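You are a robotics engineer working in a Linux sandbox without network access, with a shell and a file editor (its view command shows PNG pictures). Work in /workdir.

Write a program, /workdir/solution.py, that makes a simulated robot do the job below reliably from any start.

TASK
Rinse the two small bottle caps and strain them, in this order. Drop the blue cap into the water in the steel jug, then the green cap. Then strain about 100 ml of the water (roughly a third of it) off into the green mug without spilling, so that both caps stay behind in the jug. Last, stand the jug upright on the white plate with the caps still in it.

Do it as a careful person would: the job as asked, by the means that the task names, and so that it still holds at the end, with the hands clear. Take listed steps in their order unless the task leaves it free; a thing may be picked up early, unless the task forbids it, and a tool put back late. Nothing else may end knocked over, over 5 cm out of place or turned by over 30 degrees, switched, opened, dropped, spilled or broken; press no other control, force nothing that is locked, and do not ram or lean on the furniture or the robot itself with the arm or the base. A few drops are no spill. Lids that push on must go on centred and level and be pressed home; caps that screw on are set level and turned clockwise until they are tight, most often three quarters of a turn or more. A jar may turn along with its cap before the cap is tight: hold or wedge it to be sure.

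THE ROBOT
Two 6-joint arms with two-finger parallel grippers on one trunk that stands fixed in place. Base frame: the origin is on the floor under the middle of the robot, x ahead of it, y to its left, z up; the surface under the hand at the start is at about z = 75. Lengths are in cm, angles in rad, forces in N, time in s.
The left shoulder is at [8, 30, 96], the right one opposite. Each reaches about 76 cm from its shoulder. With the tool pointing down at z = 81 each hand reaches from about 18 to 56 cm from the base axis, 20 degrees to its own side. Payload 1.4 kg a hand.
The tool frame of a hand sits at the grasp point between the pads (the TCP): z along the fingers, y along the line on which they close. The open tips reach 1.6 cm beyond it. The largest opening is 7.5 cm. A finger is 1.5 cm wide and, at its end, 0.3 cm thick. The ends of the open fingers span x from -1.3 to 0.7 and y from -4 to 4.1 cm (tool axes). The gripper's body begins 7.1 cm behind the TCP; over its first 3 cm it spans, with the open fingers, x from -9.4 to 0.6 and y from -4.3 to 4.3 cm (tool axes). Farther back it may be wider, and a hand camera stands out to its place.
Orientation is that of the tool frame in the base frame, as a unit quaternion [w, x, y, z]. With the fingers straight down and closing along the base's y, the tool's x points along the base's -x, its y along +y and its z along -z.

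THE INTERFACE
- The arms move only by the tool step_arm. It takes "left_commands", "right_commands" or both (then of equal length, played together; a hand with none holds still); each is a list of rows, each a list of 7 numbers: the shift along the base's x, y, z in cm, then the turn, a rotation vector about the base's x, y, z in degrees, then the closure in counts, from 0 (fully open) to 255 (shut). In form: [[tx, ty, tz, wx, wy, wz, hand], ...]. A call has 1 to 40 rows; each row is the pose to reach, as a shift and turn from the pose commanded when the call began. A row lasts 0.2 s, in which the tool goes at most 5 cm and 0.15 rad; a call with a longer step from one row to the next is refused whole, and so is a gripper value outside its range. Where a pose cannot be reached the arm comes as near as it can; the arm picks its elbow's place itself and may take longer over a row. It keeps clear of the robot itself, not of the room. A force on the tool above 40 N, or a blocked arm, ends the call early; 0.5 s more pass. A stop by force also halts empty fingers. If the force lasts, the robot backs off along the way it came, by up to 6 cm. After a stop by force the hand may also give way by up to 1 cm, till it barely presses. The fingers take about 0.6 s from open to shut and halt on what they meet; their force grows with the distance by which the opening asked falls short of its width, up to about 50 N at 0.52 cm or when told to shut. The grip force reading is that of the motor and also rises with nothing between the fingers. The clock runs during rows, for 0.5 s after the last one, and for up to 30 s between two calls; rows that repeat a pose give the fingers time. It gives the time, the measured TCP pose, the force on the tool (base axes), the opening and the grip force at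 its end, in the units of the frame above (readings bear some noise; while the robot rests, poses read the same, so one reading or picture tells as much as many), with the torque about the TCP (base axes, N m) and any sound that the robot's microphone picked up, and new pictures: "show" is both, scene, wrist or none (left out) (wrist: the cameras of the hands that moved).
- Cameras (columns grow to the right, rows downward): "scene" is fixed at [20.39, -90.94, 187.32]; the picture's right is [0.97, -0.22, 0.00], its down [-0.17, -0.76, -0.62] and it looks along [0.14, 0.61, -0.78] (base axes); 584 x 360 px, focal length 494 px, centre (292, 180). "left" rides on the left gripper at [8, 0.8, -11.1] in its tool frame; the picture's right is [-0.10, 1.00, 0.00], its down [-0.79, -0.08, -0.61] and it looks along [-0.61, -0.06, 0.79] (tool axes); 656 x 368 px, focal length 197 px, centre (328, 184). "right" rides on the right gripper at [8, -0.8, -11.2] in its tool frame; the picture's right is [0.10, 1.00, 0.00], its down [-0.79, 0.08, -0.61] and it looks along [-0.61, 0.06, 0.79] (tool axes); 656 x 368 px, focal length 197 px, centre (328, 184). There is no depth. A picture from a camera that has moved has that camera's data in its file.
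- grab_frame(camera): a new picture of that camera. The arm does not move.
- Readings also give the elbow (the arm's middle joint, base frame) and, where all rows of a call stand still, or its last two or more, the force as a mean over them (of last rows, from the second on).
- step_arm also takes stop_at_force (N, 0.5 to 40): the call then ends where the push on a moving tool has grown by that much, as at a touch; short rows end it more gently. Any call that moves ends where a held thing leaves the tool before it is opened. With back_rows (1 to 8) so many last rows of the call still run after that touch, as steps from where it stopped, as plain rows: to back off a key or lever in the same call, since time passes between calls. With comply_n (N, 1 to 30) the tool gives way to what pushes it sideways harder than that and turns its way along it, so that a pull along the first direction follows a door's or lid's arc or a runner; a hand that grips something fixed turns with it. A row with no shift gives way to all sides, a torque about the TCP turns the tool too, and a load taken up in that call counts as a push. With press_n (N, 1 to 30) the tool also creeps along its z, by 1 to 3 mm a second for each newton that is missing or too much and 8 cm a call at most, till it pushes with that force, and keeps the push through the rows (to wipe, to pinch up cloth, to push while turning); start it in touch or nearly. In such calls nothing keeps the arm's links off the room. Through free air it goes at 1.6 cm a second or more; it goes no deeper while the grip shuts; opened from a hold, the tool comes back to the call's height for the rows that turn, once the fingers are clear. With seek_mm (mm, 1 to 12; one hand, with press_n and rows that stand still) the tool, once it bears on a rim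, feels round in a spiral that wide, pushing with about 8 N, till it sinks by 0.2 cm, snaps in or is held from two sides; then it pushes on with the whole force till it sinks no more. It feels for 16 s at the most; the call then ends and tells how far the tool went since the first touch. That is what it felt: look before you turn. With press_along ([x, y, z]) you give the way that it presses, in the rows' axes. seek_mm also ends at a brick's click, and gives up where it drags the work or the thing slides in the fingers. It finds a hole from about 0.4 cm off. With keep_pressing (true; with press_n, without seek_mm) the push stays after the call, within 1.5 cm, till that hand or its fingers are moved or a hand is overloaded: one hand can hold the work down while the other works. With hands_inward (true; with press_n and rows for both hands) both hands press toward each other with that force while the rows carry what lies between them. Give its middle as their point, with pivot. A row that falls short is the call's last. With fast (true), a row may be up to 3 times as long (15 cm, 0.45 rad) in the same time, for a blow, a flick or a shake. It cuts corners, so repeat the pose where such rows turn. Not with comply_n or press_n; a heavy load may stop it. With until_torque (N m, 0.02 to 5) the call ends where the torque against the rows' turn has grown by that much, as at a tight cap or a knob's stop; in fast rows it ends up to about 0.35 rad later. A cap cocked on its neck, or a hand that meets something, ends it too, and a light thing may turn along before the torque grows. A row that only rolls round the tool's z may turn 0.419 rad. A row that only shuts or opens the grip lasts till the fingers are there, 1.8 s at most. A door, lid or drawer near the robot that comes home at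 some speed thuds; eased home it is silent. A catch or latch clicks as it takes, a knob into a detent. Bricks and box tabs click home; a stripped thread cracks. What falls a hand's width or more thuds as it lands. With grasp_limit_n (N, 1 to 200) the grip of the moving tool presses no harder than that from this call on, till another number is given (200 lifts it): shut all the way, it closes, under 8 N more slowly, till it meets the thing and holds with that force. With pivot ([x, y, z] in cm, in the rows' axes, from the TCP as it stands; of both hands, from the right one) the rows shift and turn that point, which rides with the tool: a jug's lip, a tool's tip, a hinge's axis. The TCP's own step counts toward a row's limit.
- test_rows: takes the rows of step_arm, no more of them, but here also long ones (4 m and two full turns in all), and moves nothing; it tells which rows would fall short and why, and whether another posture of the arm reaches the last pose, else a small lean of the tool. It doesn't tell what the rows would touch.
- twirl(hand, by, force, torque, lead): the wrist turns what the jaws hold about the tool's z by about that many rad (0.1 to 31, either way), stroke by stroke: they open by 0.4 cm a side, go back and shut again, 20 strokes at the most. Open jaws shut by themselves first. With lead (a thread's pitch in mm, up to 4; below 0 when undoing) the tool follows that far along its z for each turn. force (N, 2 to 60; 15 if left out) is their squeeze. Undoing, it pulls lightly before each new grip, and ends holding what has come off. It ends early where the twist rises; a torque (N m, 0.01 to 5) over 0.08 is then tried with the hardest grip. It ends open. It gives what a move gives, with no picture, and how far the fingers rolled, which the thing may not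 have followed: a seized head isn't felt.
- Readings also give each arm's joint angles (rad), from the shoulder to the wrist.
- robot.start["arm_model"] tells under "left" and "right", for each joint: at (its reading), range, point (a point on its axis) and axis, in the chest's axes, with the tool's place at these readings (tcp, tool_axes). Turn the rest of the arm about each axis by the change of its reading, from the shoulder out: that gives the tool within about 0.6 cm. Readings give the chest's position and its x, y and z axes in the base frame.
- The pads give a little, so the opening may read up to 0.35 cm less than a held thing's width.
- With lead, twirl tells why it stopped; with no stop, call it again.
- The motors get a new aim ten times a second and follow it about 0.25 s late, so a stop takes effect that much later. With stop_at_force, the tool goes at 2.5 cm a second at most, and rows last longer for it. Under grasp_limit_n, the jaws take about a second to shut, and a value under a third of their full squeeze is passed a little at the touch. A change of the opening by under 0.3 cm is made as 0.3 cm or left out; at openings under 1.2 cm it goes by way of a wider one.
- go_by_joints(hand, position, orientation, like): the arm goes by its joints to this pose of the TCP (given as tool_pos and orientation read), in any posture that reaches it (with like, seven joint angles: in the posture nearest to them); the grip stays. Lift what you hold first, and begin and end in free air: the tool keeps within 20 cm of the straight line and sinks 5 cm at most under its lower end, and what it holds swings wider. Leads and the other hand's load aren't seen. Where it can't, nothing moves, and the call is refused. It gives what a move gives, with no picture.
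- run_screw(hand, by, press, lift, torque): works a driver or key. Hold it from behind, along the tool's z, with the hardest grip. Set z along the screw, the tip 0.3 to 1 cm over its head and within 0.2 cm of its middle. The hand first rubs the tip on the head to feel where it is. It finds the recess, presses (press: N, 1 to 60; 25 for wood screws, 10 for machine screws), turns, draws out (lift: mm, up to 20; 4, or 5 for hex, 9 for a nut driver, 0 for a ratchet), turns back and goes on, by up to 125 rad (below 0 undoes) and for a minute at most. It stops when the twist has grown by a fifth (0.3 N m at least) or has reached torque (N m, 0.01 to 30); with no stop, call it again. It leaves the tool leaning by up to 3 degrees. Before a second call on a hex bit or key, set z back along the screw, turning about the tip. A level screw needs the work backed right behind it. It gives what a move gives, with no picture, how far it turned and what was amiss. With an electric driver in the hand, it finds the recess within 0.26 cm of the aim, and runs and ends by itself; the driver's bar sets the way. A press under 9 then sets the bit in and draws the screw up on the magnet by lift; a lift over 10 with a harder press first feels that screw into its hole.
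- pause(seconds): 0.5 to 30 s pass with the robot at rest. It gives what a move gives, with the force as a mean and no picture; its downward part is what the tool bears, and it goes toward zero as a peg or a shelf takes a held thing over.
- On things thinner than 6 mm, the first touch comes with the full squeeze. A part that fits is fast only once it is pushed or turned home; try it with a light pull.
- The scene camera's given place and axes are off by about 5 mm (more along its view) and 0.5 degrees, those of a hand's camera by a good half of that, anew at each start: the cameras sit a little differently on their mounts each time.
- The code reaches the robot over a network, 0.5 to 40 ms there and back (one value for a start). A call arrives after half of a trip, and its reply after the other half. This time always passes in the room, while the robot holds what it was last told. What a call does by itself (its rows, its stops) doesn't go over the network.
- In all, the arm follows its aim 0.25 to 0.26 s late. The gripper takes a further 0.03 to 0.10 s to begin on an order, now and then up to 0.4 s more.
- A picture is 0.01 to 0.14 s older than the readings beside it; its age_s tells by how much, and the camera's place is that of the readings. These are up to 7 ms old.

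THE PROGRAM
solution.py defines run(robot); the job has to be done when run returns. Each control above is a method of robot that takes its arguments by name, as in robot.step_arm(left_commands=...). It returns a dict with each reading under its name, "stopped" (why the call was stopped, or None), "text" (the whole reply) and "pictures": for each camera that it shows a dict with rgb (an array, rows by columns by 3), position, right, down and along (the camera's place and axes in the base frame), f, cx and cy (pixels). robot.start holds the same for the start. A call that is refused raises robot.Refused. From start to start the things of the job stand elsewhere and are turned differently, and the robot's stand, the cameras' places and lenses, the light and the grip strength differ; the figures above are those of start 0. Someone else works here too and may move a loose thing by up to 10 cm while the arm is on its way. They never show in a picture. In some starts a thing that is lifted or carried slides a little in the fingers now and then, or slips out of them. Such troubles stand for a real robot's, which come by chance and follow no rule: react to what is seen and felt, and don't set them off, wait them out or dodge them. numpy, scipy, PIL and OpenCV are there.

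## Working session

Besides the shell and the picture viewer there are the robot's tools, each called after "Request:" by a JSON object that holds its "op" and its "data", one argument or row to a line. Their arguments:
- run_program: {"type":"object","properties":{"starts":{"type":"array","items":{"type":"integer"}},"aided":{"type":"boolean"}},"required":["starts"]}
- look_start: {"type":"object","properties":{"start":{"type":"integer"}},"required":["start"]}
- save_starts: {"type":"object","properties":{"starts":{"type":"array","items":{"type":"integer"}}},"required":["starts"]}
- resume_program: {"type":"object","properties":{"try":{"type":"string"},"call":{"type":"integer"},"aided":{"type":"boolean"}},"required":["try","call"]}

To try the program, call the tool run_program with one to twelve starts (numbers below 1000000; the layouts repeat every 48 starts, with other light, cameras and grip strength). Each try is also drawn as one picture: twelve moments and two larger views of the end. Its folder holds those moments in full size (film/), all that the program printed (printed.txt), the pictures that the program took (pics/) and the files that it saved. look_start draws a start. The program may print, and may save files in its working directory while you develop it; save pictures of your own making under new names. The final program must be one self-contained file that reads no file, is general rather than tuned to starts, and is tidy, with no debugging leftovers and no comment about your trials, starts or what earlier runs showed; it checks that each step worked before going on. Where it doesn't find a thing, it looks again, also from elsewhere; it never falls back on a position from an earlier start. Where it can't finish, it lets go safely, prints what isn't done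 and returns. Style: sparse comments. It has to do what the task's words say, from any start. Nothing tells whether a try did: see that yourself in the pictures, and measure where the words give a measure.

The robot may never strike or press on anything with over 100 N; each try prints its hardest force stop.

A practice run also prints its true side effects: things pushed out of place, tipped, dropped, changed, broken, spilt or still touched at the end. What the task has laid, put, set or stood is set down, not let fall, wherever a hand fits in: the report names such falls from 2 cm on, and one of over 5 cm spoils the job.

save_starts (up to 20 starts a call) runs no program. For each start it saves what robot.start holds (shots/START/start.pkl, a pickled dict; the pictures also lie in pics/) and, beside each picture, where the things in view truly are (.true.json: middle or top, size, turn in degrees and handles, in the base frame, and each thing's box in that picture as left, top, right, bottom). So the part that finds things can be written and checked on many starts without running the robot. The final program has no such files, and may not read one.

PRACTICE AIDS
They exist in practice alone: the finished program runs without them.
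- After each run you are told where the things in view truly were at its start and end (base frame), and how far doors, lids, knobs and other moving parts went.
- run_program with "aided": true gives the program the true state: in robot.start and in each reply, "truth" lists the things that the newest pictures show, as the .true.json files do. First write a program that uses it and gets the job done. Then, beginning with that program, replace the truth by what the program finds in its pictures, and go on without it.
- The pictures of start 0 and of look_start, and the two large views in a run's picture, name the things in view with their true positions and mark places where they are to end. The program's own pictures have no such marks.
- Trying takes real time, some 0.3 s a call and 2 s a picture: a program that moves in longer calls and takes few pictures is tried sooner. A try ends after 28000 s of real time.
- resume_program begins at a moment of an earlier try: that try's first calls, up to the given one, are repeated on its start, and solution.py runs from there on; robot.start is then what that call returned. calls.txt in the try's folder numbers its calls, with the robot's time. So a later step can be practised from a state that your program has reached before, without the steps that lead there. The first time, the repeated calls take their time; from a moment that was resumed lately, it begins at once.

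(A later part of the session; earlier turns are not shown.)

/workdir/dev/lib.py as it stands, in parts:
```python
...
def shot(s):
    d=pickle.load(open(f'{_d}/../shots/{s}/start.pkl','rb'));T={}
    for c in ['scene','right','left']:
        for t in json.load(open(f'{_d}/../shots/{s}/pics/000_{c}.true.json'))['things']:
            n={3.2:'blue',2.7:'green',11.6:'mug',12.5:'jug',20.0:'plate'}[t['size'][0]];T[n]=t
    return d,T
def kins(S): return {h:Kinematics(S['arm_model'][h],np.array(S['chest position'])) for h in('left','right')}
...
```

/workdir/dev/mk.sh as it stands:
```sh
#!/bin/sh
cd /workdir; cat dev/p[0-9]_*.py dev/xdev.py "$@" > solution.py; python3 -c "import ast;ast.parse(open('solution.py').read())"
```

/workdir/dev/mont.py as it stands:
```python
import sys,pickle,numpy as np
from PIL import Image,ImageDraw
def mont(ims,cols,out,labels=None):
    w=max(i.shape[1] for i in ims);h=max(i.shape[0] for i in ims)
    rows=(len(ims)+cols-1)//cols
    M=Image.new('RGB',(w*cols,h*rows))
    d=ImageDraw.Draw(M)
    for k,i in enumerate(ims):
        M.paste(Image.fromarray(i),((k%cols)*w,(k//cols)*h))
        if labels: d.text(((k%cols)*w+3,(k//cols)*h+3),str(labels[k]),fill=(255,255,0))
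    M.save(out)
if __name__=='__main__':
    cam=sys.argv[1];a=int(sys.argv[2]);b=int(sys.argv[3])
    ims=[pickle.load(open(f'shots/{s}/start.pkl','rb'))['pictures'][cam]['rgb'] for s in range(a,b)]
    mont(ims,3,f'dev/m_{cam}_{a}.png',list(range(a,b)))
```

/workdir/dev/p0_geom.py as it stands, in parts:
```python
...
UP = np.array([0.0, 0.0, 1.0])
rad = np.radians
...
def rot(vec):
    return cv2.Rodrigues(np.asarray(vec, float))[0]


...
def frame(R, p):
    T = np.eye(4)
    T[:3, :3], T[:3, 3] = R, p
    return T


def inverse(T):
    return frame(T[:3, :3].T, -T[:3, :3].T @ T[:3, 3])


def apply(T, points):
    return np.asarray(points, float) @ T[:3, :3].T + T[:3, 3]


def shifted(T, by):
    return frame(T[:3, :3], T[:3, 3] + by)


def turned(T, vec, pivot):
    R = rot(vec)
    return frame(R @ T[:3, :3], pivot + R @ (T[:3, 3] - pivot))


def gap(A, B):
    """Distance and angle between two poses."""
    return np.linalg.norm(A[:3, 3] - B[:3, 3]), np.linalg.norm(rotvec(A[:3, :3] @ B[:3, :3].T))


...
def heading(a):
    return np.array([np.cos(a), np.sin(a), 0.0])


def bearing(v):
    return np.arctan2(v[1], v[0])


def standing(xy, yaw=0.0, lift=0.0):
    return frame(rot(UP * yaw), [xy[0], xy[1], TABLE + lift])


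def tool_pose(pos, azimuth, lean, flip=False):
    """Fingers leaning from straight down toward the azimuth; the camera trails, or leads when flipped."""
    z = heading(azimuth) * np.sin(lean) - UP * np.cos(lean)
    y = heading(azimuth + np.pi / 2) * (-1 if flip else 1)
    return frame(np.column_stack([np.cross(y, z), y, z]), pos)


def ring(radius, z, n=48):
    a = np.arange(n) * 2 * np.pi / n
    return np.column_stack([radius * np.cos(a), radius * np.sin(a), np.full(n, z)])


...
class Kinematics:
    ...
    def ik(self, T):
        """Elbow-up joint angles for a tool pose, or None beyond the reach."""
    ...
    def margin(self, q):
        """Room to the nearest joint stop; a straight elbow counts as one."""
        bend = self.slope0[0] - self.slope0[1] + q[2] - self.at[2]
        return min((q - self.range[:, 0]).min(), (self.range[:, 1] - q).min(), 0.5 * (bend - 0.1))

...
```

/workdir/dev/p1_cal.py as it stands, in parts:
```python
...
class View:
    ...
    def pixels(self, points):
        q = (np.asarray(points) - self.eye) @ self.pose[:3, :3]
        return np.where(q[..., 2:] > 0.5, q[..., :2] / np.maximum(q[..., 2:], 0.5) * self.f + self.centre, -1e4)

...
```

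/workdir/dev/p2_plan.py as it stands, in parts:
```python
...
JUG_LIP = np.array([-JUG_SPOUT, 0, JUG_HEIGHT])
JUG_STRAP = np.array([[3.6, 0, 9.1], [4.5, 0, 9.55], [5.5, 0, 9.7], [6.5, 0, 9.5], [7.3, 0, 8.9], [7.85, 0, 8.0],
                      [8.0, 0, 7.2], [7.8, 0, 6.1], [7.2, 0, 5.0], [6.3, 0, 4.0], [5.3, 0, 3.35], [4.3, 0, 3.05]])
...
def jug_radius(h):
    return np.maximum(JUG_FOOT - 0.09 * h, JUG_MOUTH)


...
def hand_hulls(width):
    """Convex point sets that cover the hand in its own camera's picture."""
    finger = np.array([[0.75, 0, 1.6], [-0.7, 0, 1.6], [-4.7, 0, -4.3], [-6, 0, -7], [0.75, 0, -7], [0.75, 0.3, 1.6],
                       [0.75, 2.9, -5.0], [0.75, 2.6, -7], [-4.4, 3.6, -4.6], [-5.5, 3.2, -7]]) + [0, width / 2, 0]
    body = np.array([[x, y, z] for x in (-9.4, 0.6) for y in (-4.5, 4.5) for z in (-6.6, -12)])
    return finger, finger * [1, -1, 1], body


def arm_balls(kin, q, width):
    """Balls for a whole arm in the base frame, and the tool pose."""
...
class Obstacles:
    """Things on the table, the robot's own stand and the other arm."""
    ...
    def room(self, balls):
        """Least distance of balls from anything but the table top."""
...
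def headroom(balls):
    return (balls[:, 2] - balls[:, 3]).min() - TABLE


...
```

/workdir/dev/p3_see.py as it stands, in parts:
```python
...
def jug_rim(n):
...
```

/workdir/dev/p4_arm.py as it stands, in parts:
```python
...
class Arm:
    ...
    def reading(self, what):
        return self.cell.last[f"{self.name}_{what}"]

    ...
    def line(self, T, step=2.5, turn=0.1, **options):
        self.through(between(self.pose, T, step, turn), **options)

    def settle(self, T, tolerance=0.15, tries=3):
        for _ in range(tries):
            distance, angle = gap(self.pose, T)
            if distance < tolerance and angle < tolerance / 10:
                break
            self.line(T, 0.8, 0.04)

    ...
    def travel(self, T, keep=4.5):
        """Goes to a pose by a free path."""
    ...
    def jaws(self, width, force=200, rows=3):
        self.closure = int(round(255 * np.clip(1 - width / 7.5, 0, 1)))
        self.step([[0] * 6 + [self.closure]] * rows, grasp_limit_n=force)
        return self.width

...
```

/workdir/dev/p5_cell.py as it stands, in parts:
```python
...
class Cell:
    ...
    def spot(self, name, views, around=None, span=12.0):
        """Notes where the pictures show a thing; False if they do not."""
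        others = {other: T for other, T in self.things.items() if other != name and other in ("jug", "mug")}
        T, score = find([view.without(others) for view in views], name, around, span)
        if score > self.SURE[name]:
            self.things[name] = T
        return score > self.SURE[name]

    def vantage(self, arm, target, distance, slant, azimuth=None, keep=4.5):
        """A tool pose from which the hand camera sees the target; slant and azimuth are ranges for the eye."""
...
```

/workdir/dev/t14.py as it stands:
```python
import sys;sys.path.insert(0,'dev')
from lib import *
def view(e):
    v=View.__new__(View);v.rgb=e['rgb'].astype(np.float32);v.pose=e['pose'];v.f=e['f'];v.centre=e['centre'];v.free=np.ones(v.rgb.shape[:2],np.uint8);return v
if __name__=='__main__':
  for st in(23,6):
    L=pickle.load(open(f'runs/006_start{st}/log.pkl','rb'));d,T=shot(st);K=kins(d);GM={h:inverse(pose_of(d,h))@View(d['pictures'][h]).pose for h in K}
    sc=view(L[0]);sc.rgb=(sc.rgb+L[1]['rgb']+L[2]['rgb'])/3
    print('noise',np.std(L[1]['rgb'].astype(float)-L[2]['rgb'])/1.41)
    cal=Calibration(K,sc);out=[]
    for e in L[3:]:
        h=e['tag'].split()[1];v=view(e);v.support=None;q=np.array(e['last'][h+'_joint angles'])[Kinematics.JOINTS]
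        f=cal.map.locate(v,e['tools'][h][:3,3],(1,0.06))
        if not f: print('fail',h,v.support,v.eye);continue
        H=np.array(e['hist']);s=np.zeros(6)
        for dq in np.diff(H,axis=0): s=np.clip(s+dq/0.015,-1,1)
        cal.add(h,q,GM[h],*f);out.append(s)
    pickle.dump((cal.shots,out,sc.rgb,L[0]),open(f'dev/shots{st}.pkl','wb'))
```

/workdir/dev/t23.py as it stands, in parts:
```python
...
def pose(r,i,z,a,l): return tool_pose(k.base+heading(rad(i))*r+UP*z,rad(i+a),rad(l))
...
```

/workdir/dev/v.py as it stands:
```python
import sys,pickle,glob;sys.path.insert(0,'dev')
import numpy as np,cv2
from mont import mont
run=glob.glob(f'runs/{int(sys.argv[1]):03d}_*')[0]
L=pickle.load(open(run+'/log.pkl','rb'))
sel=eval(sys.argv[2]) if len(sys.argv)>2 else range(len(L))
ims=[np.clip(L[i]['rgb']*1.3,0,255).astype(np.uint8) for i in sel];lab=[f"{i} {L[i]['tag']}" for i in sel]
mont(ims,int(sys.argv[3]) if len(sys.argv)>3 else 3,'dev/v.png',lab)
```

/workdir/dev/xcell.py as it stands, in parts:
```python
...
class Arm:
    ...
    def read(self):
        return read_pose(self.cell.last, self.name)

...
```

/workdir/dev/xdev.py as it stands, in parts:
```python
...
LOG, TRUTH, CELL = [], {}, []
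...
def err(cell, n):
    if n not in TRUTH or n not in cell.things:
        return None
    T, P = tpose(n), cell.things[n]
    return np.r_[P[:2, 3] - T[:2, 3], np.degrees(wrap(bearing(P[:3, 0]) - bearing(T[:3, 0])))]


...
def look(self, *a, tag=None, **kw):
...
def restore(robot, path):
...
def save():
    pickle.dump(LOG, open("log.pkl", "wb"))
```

View /workdir/dev/v.png

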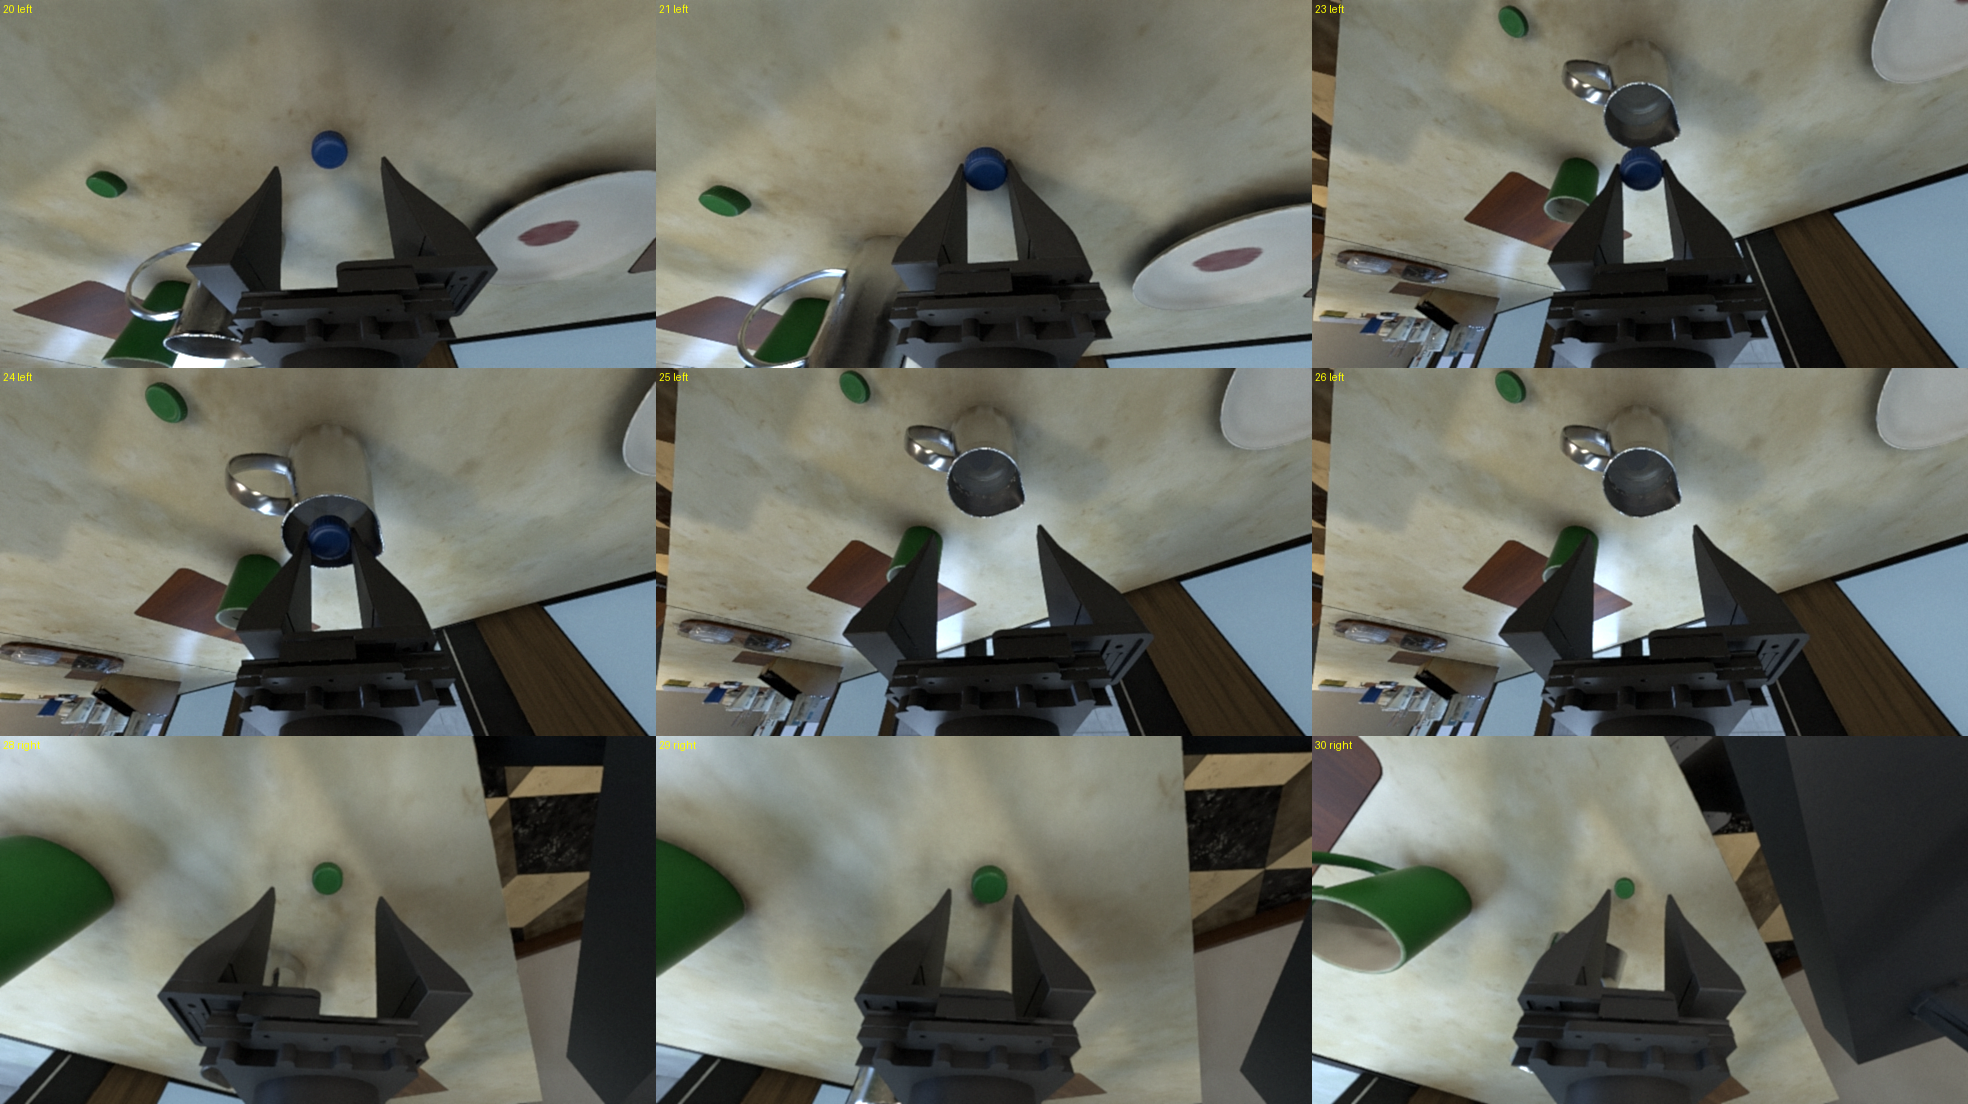

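```bash
cd /workdir; cat > dev/t24.py <<'E'
import sys;sys.path.insert(0,'dev')
from lib import *
d,T=shot(0);K=kins(d);k=K['right']
def face(phi,psi,side,cam,depth=1.2):
    n=np.array([np.cos(phi),0,np.sin(phi)]);t=np.array([np.sin(phi),0,-np.cos(phi)]);u=np.array([0,side,0.])
    z=u*np.cos(psi)+t*np.sin(psi);x=cam*(t*np.cos(psi)-u*np.sin(psi));R=np.column_stack([x,np.cross(z,x),z])
    return frame(R,np.array([5.55,0,7.25])+2.2*n-R@[-0.29*depth,0,1.6-0.96*depth])
obs=Obstacles({},np.array([[0,200,0,1.]]))
def ok(T,low=0.6):
    q=k.ik(T)
    if q is None or k.margin(q)<0.04:return False
    b=arm_balls(k,q,2.5)[0]
    return headroom(b)>low and obs.room(b[:-10])>1
def pour(c,yaw,th):
    J=standing([0,0],yaw);J=turned(J,-J[:3,1]*th,J[:3,3]);lip=np.r_[c[:2]+heading(yaw)[:2]*np.interp(th,rad([0,35]),[5,1.5]),np.interp(th,rad([0,35,60]),[88,88.5,87])]
    return shifted(J,lip-apply(J,JUG_LIP))
G={}
for phi,psi,cam in[(0,22,1),(20,15,1),(45,0,1),(45,15,1),(45,30,1),(60,-15,1),(60,20,1),(90,0,-1),(90,20,-1),(90,-20,-1),(70,20,-1),(70,40,-1),(50,30,-1)]:
    G[f'face{phi},{psi},{cam}']=face(rad(phi),rad(psi),1,cam)
for l,r,h in[(55,6.5,4.8),(63,6.5,6.5),(70,6.5,7.5)]: G[f'edge{l}']=tool_pose([r,0,h],np.pi,rad(l))
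Ds=range(30,85,5);Y=np.arange(-180,180,10)
print('D      ',*['%9d'%D for D in Ds])
for n,g in G.items():
    row=[];row2=[]
    for D in Ds:
        c=k.base+heading(0.4)*D
        s=[y for y in Y if ok(standing(c,rad(y+180)+.4)@g) and ok(standing(c,rad(y+180)+.4,4)@g)]
        p=[y for y in Y if all(ok(pour(c,rad(y+180)+.4,rad(t))@g) for t in(0,35,50,65))]
        row.append('%4d:%-4d'%(s[0],s[-1]) if s else '    -    ');row2.append('%4d:%-4d'%(p[0],p[-1]) if p else '    -    ')
    print(n);print(' stand ',*row);print(' pour  ',*row2)
E
python3 dev/t24.py
```

```text
D              30        35        40        45        50        55        60        65        70        75        80
face0,22,1
 stand   100:160    20:160    20:160    10:160    10:150    10:140    20:130    20:120    30:100    50:80       -    
 pour    110:160    70:160    40:150    40:140    40:130    40:120    40:110    40:100    50:90       -         -    
face20,15,1
 stand   120:150    20:160    20:160    20:160    20:160    20:160    20:150    30:130    40:120    60:90       -    
 pour    130:150   120:160    40:160    40:150    40:150    40:140    40:120    40:110    40:100    70:80       -    
face45,0,1
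 stand      -         -         -         -         -         -         -         -         -         -         -    
 pour       -      140:140   120:140   110:150   100:150    90:140    30:130    20:110    30:100    50:90       -    
face45,15,1
 stand   140:150    30:160    30:160    30:160    30:160    30:170    30:160    40:150    50:130    70:100      -    
 pour       -         -         -         -      120:160    70:150    70:130    70:120    60:100    70:90       -    
face45,30,1
 stand    70:160    30:170    30:170    30:170    30:170  -180:170    40:170    50:150    70:130      -         -    
 pour       -         -         -         -         -       90:150    90:140    90:120    90:100      -         -    
face60,-15,1
 stand      -         -         -         -         -         -      110:130    20:120    30:110    50:90       -    
 pour       -         -         -         -         -         -         -         -       30:40     30:40       -    
face60,20,1
 stand    60:160    30:160    30:160    30:170    30:170    40:170    40:170    40:160    60:140    90:100      -    
 pour       -         -         -         -         -      130:150   140:140      -         -         -         -    
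face90,0,-1
 stand      -         -      140:140   130:150   120:150   100:150    30:130    20:120    20:110    30:90       -    
 pour       -      130:140   120:140   110:150   100:140    90:130    70:110    20:100    20:90     30:80       -    
face90,20,-1
 stand      -         -      160:170   150:170   130:170    40:170    40:150    40:140    40:120    60:100      -    
 pour       -         -         -         -         -         -      110:130    80:120    50:100    50:90       -    
face90,-20,-1
 stand      -         -         -      110:120   100:130    90:130    10:120    10:100     0:90     10:80     40:50  
 pour       -      110:110   100:110   100:120    90:120    80:110    70:100    10:90     20:80     40:70       -    
face70,20,-1
 stand   150:170  -180:170  -180:170  -180:170   110:170    70:170    70:150    70:140    70:120    70:100      -    
 pour       -         -         -         -         -      120:140    90:130    60:110    60:100    60:90       -    
face70,40,-1
 stand  -180:170  -180:170  -180:170  -180:170  -180:170  -180:170   100:170   100:150   100:130   100:110      -    
 pour       -         -         -         -         -         -      140:140   110:120    90:110      -         -    
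face50,30,-1
 stand  -180:170  -180:170  -180:170  -180:170    30:170    30:170   130:150   130:140      -         -         -    
 pour       -         -         -         -      140:150   130:140   130:130      -         -         -         -    
edge55
 stand   -70:70    -70:70    -80:80    -80:80    -70:70    -70:70    -60:60    -50:50    -40:40    -20:20       -    
 pour     40:40     30:50    -60:60    -70:70       -         -         -         -         -         -         -    
edge63
 stand    30:60    -60:60    -70:70    -70:70    -70:70    -70:70    -60:60    -50:50    -40:40    -30:30       -    
 pour       -       30:40     20:50    -60:60       -         -         -         -         -         -         -    
edge70
 stand    40:50    -60:60    -60:60    -70:70    -70:70    -70:70    -60:60    -50:50    -40:40    -30:30    -10:10  
 pour       -       30:40     30:50    -50:50    -40:40       -         -         -         -         -         -    
```

```bash
cd /workdir; cat > dev/t25.py <<'E'
import sys;sys.path.insert(0,'dev')
from lib import *
from t14 import view
L=pickle.load(open('runs/007_start6/log.pkl','rb'));ims=[]
from scipy.interpolate import CubicSpline
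S=CubicSpline(np.arange(12),JUG_STRAP)(np.linspace(0,11,60))
J=L[24]['things']['jug']
for i in(19,20,21,22,23,24,2,3,4,5,6,11,12,13,14,15):
    v=view(L[i]);c=v.pixels(apply(J,[5.5,0,6.5]))
    if not(20<c[0]<636 and 20<c[1]<348) or (L[i]['free'][int(c[1]),int(c[0])]==0 and i not in(20,21)):continue
    if i<19: continue
    z=4;im=cv2.resize(np.clip(cv2.getRectSubPix(v.rgb,(130,130),tuple(c))*1.5,0,255).astype(np.uint8),None,fx=z,fy=z,interpolation=cv2.INTER_CUBIC)
    for P in(S+[0,.75,0],S-[0,.75,0],jug_rim(40)[0],ring(4.3,0,30)):
        for u in (v.pixels(apply(J,P))-c+65)*z-.5: cv2.circle(im,tuple(map(int,np.clip(u,-1e4,1e4))),1,(255,0,0))
    ims.append(im)
mont(ims,3,'dev/v.png')
E
python3 dev/t25.py
```

```text
(no output)
```

View /workdir/dev/v.png

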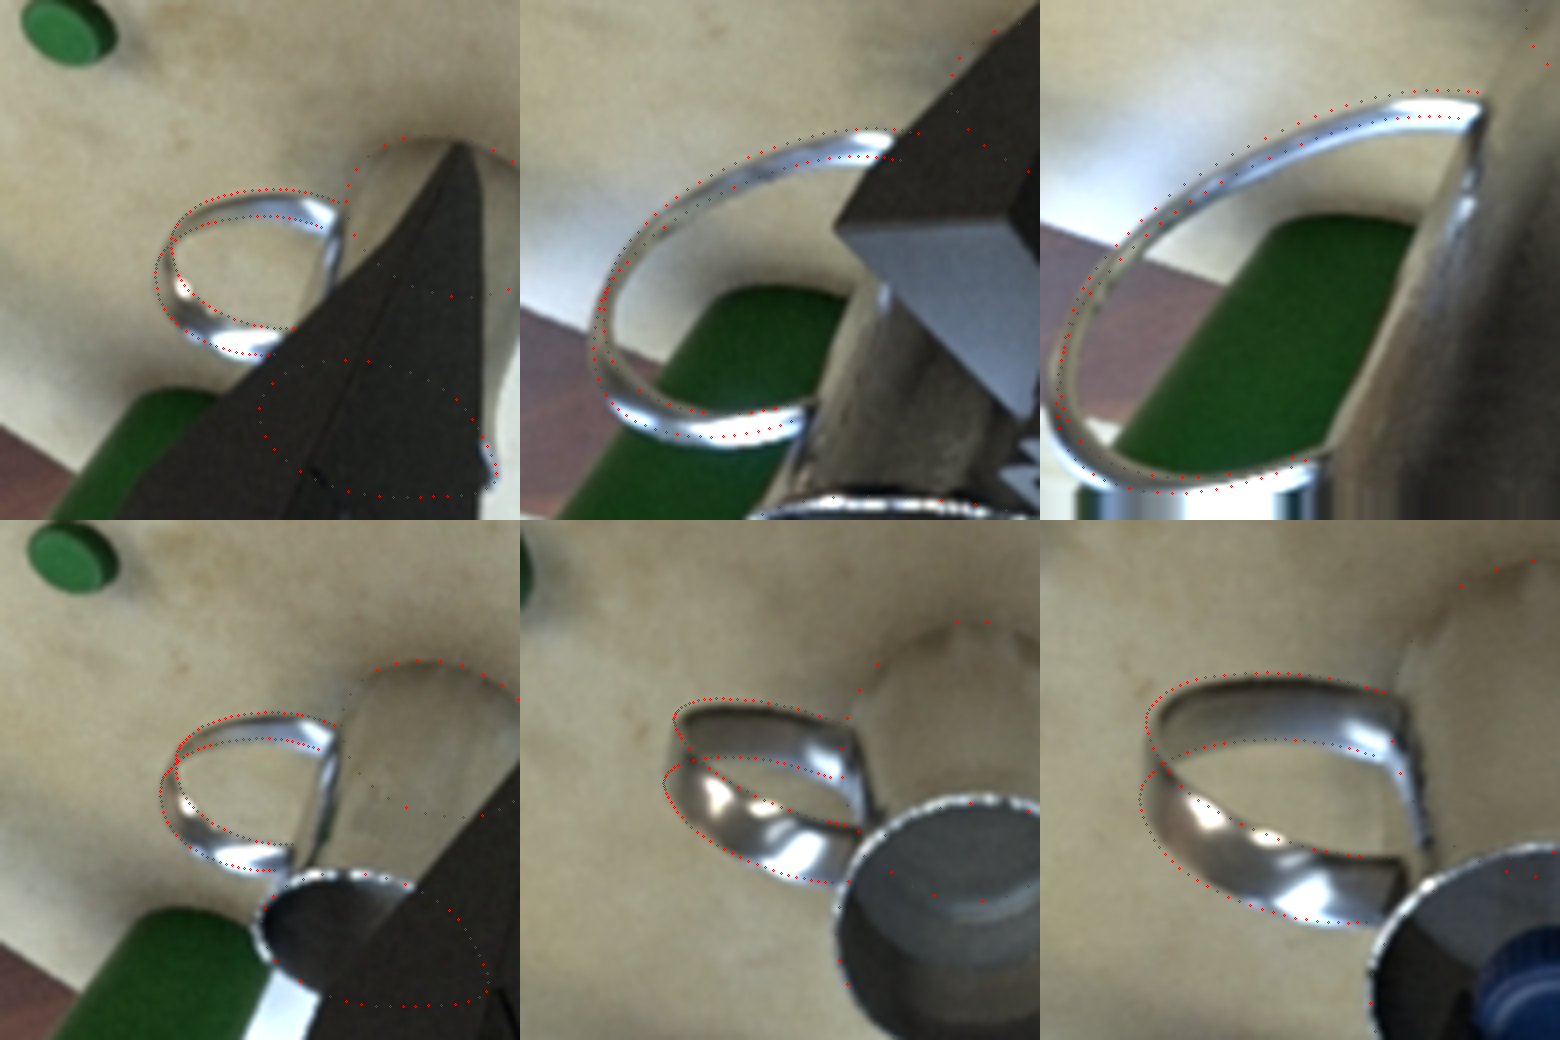

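```bash
cd /workdir; cat > dev/t26.py <<'E'
import sys;sys.path.insert(0,'dev')
from lib import *
from scipy.interpolate import CubicSpline
from scipy.spatial import ConvexHull
S=CubicSpline(np.arange(12),JUG_STRAP)(np.linspace(0,11,120))
SP=np.vstack([S+[0,y,0] for y in np.linspace(-.75,.75,7)])
BODY=np.vstack([ring(jug_radius(h),h,60) for h in np.arange(2,11.1,.5)])
def face(phi,psi,depth,along,out,side=1):
    n=np.array([np.cos(phi),0,np.sin(phi)]);t=np.array([np.sin(phi),0,-np.cos(phi)]);u=np.array([0,side,0.])
    z=u*np.cos(psi)+t*np.sin(psi);x=(t*np.cos(psi)-u*np.sin(psi));R=np.column_stack([x,np.cross(z,x),z])
    return frame(R,np.array([5.55,0,7.25])+out*n+along*t-R@[0,0,1.6-depth])
def sd(H,P):
    E=ConvexHull(H).equations;return (P@E[:,:3].T+E[:,3]).max(axis=1)
F=hand_hulls(0)[0]
for phi,psi in[(0,22),(0,30),(0,38),(15,20),(15,28),(30,15),(30,22)]:
  for depth in(0.5,0.9):
    best=None
    for along in np.arange(0,2.6,.1):
        for inner in np.arange(-0.5,1.6,.1):
            G=face(rad(phi),rad(psi),depth,along,inner);P=apply(inverse(G),np.vstack([SP,BODY]))
            s=1 if (G[:3,1]@[np.cos(rad(phi)),0,np.sin(rad(phi))])<0 else -1
            c=sd(F*[1,s,1],P).min()
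            if best is None or c>best[0]:best=c,along,inner,s
    c,along,inner,s=best
    for o in np.arange(inner,3,.02):
        G=face(rad(phi),rad(psi),depth,along,o);P=apply(inverse(G),SP);D=sd(F*[1,s,1],P)
        if D.min()<0:break
    near=SP[D<0.25]
    print(phi,psi,depth,'clear %.2f along %.1f inner %.1f'%(c,along,inner),'closed inner at %.2f'%o,'touch h',near[:,2].min().round(1),near[:,2].max().round(1),'cam h %.1f'%apply(G,[8,0,-11.1])[2],'tcp',G[:3,3])
E
python3 dev/t26.py
```

```text
0 22 0.5 clear 0.57 along 1.6 inner 0.3 closed inner at 1.56 touch h 4.6 5.2 cam h 2.8 tcp [ 7.11 -1.02  6.06]
0 22 0.9 clear 0.42 along 1.6 inner 0.4 closed inner at 1.40 touch h 4.4 9.1 cam h 2.7 tcp [ 6.95 -0.65  5.91]
0 30 0.5 clear 0.27 along 1.9 inner 0.5 closed inner at 1.32 touch h 4.2 9.4 cam h 4.5 tcp [ 6.87 -0.95  5.9 ]
0 30 0.9 clear 0.12 along 2.0 inner 0.7 closed inner at 1.06 touch h 4.0 9.7 cam h 4.2 tcp [ 6.61 -0.61  5.6 ]
0 38 0.5 clear -0.06 along 2.5 inner 0.7 closed inner at 0.70 touch h 3.6 9.7 cam h 6.0 tcp [ 6.25 -0.87  5.43]
0 38 0.9 clear -0.25 along 2.5 inner 0.7 closed inner at 0.70 touch h 3.6 9.7 cam h 5.7 tcp [ 6.25 -0.55  5.18]
15 20 0.5 clear 0.39 along 1.1 inner 0.8 closed inner at 1.80 touch h 5.5 9.4 cam h 3.4 tcp [ 7.48 -1.03  7.02]
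15 20 0.9 clear 0.24 along 1.2 inner 0.9 closed inner at 1.50 touch h 5.2 9.6 cam h 3.1 tcp [ 7.25 -0.66  6.71]
15 28 0.5 clear 0.11 along 1.4 inner 1.2 closed inner at 1.42 touch h 5.2 9.7 cam h 5.0 tcp [ 7.15 -0.97  6.76]
15 28 0.9 clear -0.05 along 1.5 inner 1.3 closed inner at 1.30 touch h 4.9 9.7 cam h 4.7 tcp [ 7.11 -0.62  6.46]
30 15 0.5 clear 0.37 along 0.8 inner 1.0 closed inner at 1.88 touch h 6.5 9.6 cam h 3.5 tcp [ 7.44 -1.06  7.74]
30 15 0.9 clear 0.23 along 0.9 inner 1.2 closed inner at 1.76 touch h 6.2 9.7 cam h 3.3 tcp [ 7.43 -0.68  7.51]
30 22 0.5 clear 0.12 along 1.0 inner 1.4 closed inner at 1.76 touch h 6.1 9.7 cam h 4.8 tcp [ 7.37 -1.02  7.62]
30 22 0.9 clear -0.04 along 1.1 inner 1.5 closed inner at 1.50 touch h 5.8 9.7 cam h 4.5 tcp [ 7.27 -0.65  7.27]
```

```bash
cd /workdir; python3 - <<'E'
s=open('dev/t24.py').read()
i=s.index('for phi,psi,cam in');j=s.index('\n',i)
s=s[:i]+'for phi,psi,cam in[(0,20,-1),(0,35,-1),(0,50,-1),(25,20,-1),(25,35,-1),(45,15,-1),(60,10,-1),(75,0,-1),(0,25,1)]:'+s[j:]
s=s.replace("[(55,6.5,4.8),(63,6.5,6.5),(70,6.5,7.5)]","[]")
s=s.replace("row.append('%4d:%-4d'%(s[0],s[-1]) if s else '    -    ');row2.append('%4d:%-4d'%(p[0],p[-1]) if p else '    -    ')","row.append(rg(s));row2.append(rg(p))")
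s=s.replace("G={}","G={}\ndef rg(s):\n    if not s:return '    -    '\n    a=[y for y in s if (y-10+180)%360-180 not in s];b=[y for y in s if (y+10+180)%360-180 not in s]\n    return '   all   ' if not a else '%4d:%-4d'%(a[0],b[0])+('*' if len(a)>1 else '')")
open('dev/t24.py','w').write(s)
E
python3 dev/t24.py
```

```text
D              30        35        40        45        50        55        60        65        70        75        80
face0,20,-1
 stand     0:10  *    0:30  *    0:30  *   10:30  *   10:20  *   10:20     20:20     20:20       -         -         -    
 pour    130:160   140:160   150:150      -         -         -         -         -         -         -         -    
face0,35,-1
 stand   -20:-180*  -10:-180*  -10:30  *    0:30  *    0:30  *   10:20     10:20     20:20       -         -         -    
 pour    130:170   130:160   140:150   140:140      -         -         -         -         -         -         -    
face0,50,-1
 stand   -40:-160*  -30:-170*  -20:-180*  -10:30  *    0:30  *    0:30     10:30       -         -         -         -    
 pour    130:-180  130:160   140:150   140:140      -         -         -         -         -         -         -    
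face25,20,-1
 stand     0:-180*   10:30  *   10:30  *   20:20  *   20:20  *   20:20  *   20:20       -         -         -         -    
 pour    130:160   140:170   140:160   140:150      -         -         -         -         -         -         -    
face25,35,-1
 stand     0:-160*    0:-170*   10:-180*   10:-180*   20:30  *   20:20  *     -         -         -         -         -    
 pour    150:-180  130:-180  130:170   140:150   140:140      -         -         -         -         -         -    
face45,15,-1
 stand   130:170    20:30  *   20:30  *   20:20  *  140:160   150:160      -         -         -         -         -    
 pour       -         -      130:150   140:150   140:140      -         -         -         -         -         -    
face60,10,-1
 stand   140:160   140:160    30:30  *  120:160   120:160   120:150   120:140   130:130      -         -         -    
 pour       -         -         -      110:150   110:140   120:130   120:120      -         -         -         -    
face75,0,-1
 stand      -         -      140:140   130:150   120:150   100:150    30:40  *   20:120    20:100    30:90       -    
 pour       -      130:140   120:140   110:150   100:140    90:120    80:110    20:20  *   20:90     30:80     50:70  
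face0,25,1
 stand   100:160    20:170    20:170    10:160    10:150    10:140    20:130    20:120    30:100    60:70       -    
 pour     80:160    70:160    40:150    40:140    40:130    40:120    40:110    50:100    60:90       -         -    
```

```bash
cd /workdir; cat > dev/x5.py <<'E'


def run(robot):
    cell = restore(robot, "/workdir/runs/007_start6/s1.pkl")
    try:
        go(cell)
    finally:
        save()


def off(arm, T):
    return arm.pose[:3, 3] - T[:3, 3], round(np.degrees(gap(arm.pose, T)[1]), 2)


def face(phi, psi, depth, along, out, side=1):
    n = np.array([np.cos(phi), 0, np.sin(phi)]); t = np.array([np.sin(phi), 0, -np.cos(phi)]); u = np.array([0, side, 0.])
    z = u * np.cos(psi) + t * np.sin(psi); x = (t * np.cos(psi) - u * np.sin(psi)); R = np.column_stack([x, np.cross(z, x), z])
    return frame(R, np.array([5.55, 0, 7.25]) + out * n + along * t - R @ [0, 0, 1.6 - depth])


def jt():
    t = TRUTH["jug"]
    return t["centre"], t["yaw"], t["tilt"], t["foot_top_z"], t.get("handles")


def go(cell):
    L, R = cell.arms["left"], cell.arms["right"]
    J = cell.things["jug"]
    R.travel(cell.vantage(R, apply(J, [5, 0, 8]), 22, (rad(25), rad(45)), (rad(-130), rad(-70))))
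    for phi, psi, depth, along, inner, closed in [(0, 25, 0.5, 1.7, 0.4, 1.95), (15, 20, 0.7, 1.15, 0.85, 2.05)]:
        J = cell.things["jug"]
        G = face(rad(phi), rad(psi), depth, along, closed, 1)
        w = 2 * (closed - inner)
        T = J @ G
        pre = shifted(T, -T[:3, 2] * 3.5)
        L.jaws(w)
        L.travel(shifted(pre, UP * 8))
        print(cell.spot("jug", [L.look(), R.look()], J[:3, 3], 4), err(cell, "jug"))
        J = cell.things["jug"]
        T = J @ G
        pre = shifted(T, -T[:3, 2] * 3.5)
        L.line(pre, 1.5); L.settle(pre); print("pre", off(L, pre))
        L.look(tag="pre"); R.look(tag="pre")
        L.line(T, 0.5); print("in", off(L, T)); L.settle(T); print("in", off(L, T), L.reading("force"))
        L.look(learn=False, tag="in"); R.look(learn=False, tag="in"); print(jt())
        print("width", L.jaws(0, rows=5), L.reading("grip_force"), off(L, T))
        L.look(learn=False, tag="shut"); print(jt())
        U = shifted(T, UP * 5)
        L.line(U, 0.6); print("up", off(L, U), L.width); L.settle(U); print("up", off(L, U), L.reading("force"), L.reading("moment"))
        L.look(learn=False, tag="up"); R.look(learn=False, tag="up"); print(jt())
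        cell.robot.pause(seconds=10)
        R.look(learn=False, tag="wait"); print(jt(), L.width)
        V = turned(U, -J[:3, 1] * rad(25), apply(J, [0, 0, 10]))
        L.line(V, 0.6, 0.03); print("tilt", off(L, V)); L.settle(V); print("tilt", off(L, V))
        R.look(learn=False, tag="tilt"); print(jt(), L.width)
        L.line(U, 0.6, 0.03); L.settle(U)
        R.look(learn=False, tag="back"); print(jt(), L.width)
        L.line(T, 0.5); print("down", off(L, T)); print(jt())
        L.jaws(w)
        L.line(shifted(L.pose, -T[:3, 2] * 3.5), 0.7)
        R.look(learn=False, tag="free"); print(jt())
        L.line(shifted(L.pose, UP * 8))
E
dev/mk.sh dev/x5.py; sed -n 38,44p runs/007_start6/calls.txt | cut -c1-200
```

```text
38 107.3 s step_arm
39 107.3 s grab_frame
40 112.8 s step_arm
41 112.8 s grab_frame
42 117.4 s step_arm
43 117.5 s grab_frame
44 120.1 s step_arm
```

Request:
{"op": "resume_program", "data": {
  "try": "007_start6",
  "call": 40,
  "aided": true
}}

```text
start 6: the program ran to its end; ended at 224 s after 73 calls; force stops 0; side effects: spilled 24 ml or g; something was spilt; picture: runs/008_start6/film.png
truly, at the start (base frame, cm): lid middle [37.0, 19.1, 75.6], turned -90.0 degrees; steel milk jug middle [42.5, 4.1, 80.5], turned -153.0 degrees; lid middle [31.0, -1.9, 75.5], turned -90.0 degrees; mug middle [50.0, -16.6, 79.7], turned -89.0 degrees; side plate middle [58.4, 37.9, 76.0], turned -142.0 degrees
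truly, at the end (base frame, cm): lid middle [37.0, 19.1, 75.6], turned -90.0 degrees; steel milk jug middle [43.1, 1.9, 80.5], turned -135.0 degrees; lid middle [31.0, -1.9, 75.5], turned -90.0 degrees; mug middle [50.0, -16.6, 79.7], turned -89.0 degrees; side plate middle [58.4, 37.9, 76.0], turned -142.0 degrees
   look 0 left not located
False [-0.8   0.28 -1.84]
pre (array([-0.03, -0.07,  0.03]), np.float64(0.21))
   look 2 left not located
in (array([-0.02,  0.04, -0.03]), np.float64(0.26))
in (array([-0.02,  0.04, -0.03]), np.float64(0.26)) [-2.0, 2.5, 2.4]
([42.5, 4.1, 80.5], -153.0, 0, [75.0, 86.0], [[37.0, 1.4, 82.0]])
width 0.42 52.9 (array([ 2.56, -0.72,  2.87]), np.float64(9.42))
([44.5, 3.8, 82.0], -144.0, 17, [74.6, 89.3], [[40.2, 0.5, 85.2]])
up (array([-0.11, -0.04, -0.65]), np.float64(0.93)) 0.4
up (array([-0.55,  0.07, -0.46]), np.float64(1.71)) [-0.7, 0.6, 0.9] [0.04, -0.09, -0.02]
([41.0, 4.3, 82.6], -145.0, 29, [74.1, 91.0], [[37.2, 1.1, 86.5]])
([41.0, 4.3, 82.6], -144.0, 29, [74.1, 91.0], [[37.3, 1.1, 86.5]]) 0.4
tilt (array([-0.27,  0.73, -1.29]), np.float64(2.46))
tilt (array([-0.28, -0.08, -0.22]), np.float64(1.3))
([40.5, 3.9, 83.8], -139.0, 54, [74.8, 92.9], [[38.8, 1.6, 89.4]]) 0.4
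([41.3, 4.2, 82.7], -143.0, 29, [74.2, 91.2], [[37.6, 1.1, 86.7]]) 0.38
down (array([ 1.82, -1.05,  3.65]), np.float64(9.21))
([43.5, 3.0, 82.2], -147.0, 22, [74.5, 89.9], [[39.3, 0.0, 85.8]])
([43.1, 1.9, 80.5], -135.0, 0, [75.0, 86.0], [[38.8, -2.4, 82.0]])
   look 13 left not located
False [ -1.06   2.01 -19.84]
pre (array([ 0.1 , -0.03,  0.1 ]), np.float64(0.32))
   look 15 left not located
in (array([ 0.16,  0.03, -0.08]), np.float64(0.35))
in (array([0.23, 0.03, 0.08]), np.float64(0.63)) [-1.1, -0.2, -2.6]
([43.1, 1.9, 80.5], -135.0, 0, [75.0, 86.0], [[38.8, -2.4, 82.0]])
width 0.0 40.9 (array([0.22, 0.04, 0.11]), np.float64(0.63))
([43.1, 1.9, 80.5], -135.0, 0, [75.0, 86.0], [[38.8, -2.4, 82.0]])
up (array([ 0.02,  0.14, -0.13]), np.float64(0.18)) 0.0
up (array([-0.06, -0.09,  0.1 ]), np.float64(0.27)) [0.0, 0.1, -2.9] [0.0, -0.1, -0.06]
([43.1, 1.9, 80.5], -135.0, 0, [75.0, 86.0], [[38.8, -2.4, 82.0]])
([43.1, 1.9, 80.5], -135.0, 0, [75.0, 86.0], [[38.8, -2.4, 82.0]]) 0.0
tilt (array([-0.  , -0.05,  0.06]), np.float64(0.7))
tilt (array([-0.  , -0.05,  0.06]), np.float64(0.7))
([43.1, 1.9, 80.5], -135.0, 0, [75.0, 86.0], [[38.8, -2.4, 82.0]]) 0.0
([43.1, 1.9, 80.5], -135.0, 0, [75.0, 86.0], [[38.8, -2.4, 82.0]]) 0.0
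down (array([-0.28,  0.18, -0.21]), np.float64(1.17))
([43.1, 1.9, 80.5], -135.0, 0, [75.0, 86.0], [[38.8, -2.4, 82.0]])
([43.1, 1.9, 80.5], -135.0, 0, [75.0, 86.0], [[38.8, -2.4, 82.0]])
```

```bash
cd /workdir; python3 dev/v.py 8 "[0,1,2,3,4,5,6,7,8]" 3
```

```text
(no output)
```

View /workdir/dev/v.png

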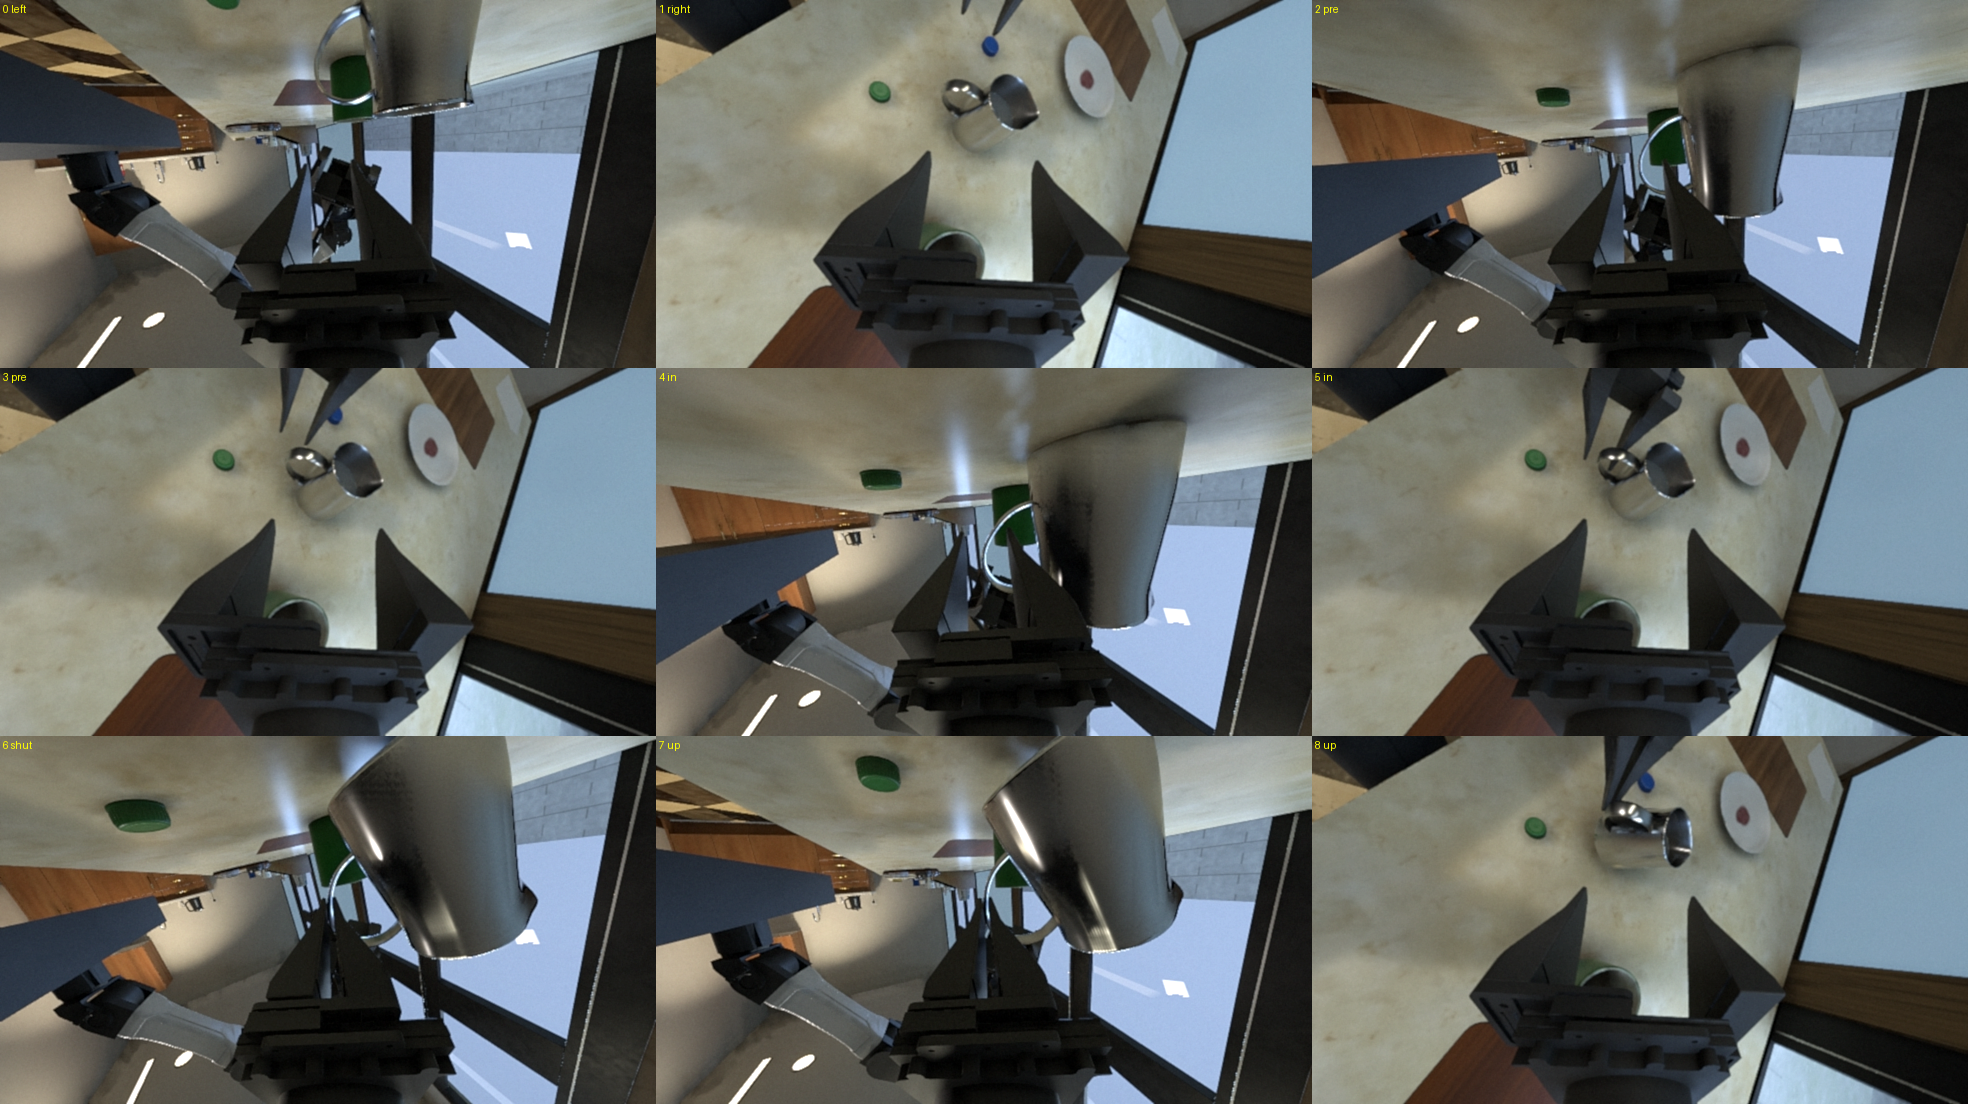

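```bash
cd /workdir; cat > dev/t27.py <<'E'
import sys;sys.path.insert(0,'dev')
from lib import *
from t14 import view
from scipy.interpolate import CubicSpline
S=CubicSpline(np.arange(12),JUG_STRAP)(np.linspace(0,11,40))
def draw(v,J,z=2):
    im=cv2.resize(np.clip(v.rgb*1.4,0,255).astype(np.uint8),None,fx=z,fy=z,interpolation=cv2.INTER_CUBIC)
    for P in(S+[0,.75,0],S-[0,.75,0],jug_rim(40)[0],ring(4.3,0,30)):
        for u in (v.pixels(apply(J,P))+.5)*z-.5: cv2.circle(im,tuple(map(int,np.clip(u,-1e4,1e4))),1,(255,0,0))
    return im
def from_truth(t,off,sign):
    c=np.array(t['centre'])+off;h=np.array(t['handles'][0])+off
    def res(x):
        J=frame(rot(x[3:])@rot(UP*rad(t['yaw'])),x[:3]);return np.r_[apply(J,[1.85,0,5.5])-c,apply(J,[8,0,7])-h,(np.degrees(np.arccos(J[2,2]))-t['tilt'])*.1]
    x=least_squares(res,np.r_[c-UP*5,heading(rad(t['yaw']))*.3*sign-heading(rad(t['yaw']+90))*rad(t['tilt'])]).x
    return frame(rot(x[3:])@rot(UP*rad(t['yaw'])),x[:3])
if __name__=='__main__':
    L=pickle.load(open('runs/008_start6/log.pkl','rb'));ims=[]
    for sign in(1,-1):
        J=from_truth(L[8]['truth']['jug'],[-.75,.25,0],sign)
        print(np.degrees(bearing(J[:3,0])),inverse(J)@L[8]['tools']['left'])
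        ims+=[draw(view(L[7]),J)[:560,450:1200],draw(view(L[8]),J,4)[:560,900:1650]]
    print(inverse(L[4]['things']['jug'])@L[4]['tools']['left'])
    mont(ims,2,'dev/v.png')
E
python3 dev/t27.py
```

```text
-135.35924645209062 [[-0.5  -0.86  0.09  7.11]
 [-0.61  0.42  0.67 -1.89]
 [-0.62  0.28 -0.73  6.86]
 [ 0.    0.    0.    1.  ]]
-144.43893846978523 [[-0.43 -0.9  -0.03  7.37]
 [-0.22  0.07  0.97 -1.58]
 [-0.87  0.43 -0.23  5.79]
 [ 0.    0.    0.    1.  ]]
[[-0.   -1.   -0.    7.5 ]
 [-0.43  0.    0.9  -1.04]
 [-0.9   0.   -0.43  5.99]
 [ 0.    0.    0.    1.  ]]
```

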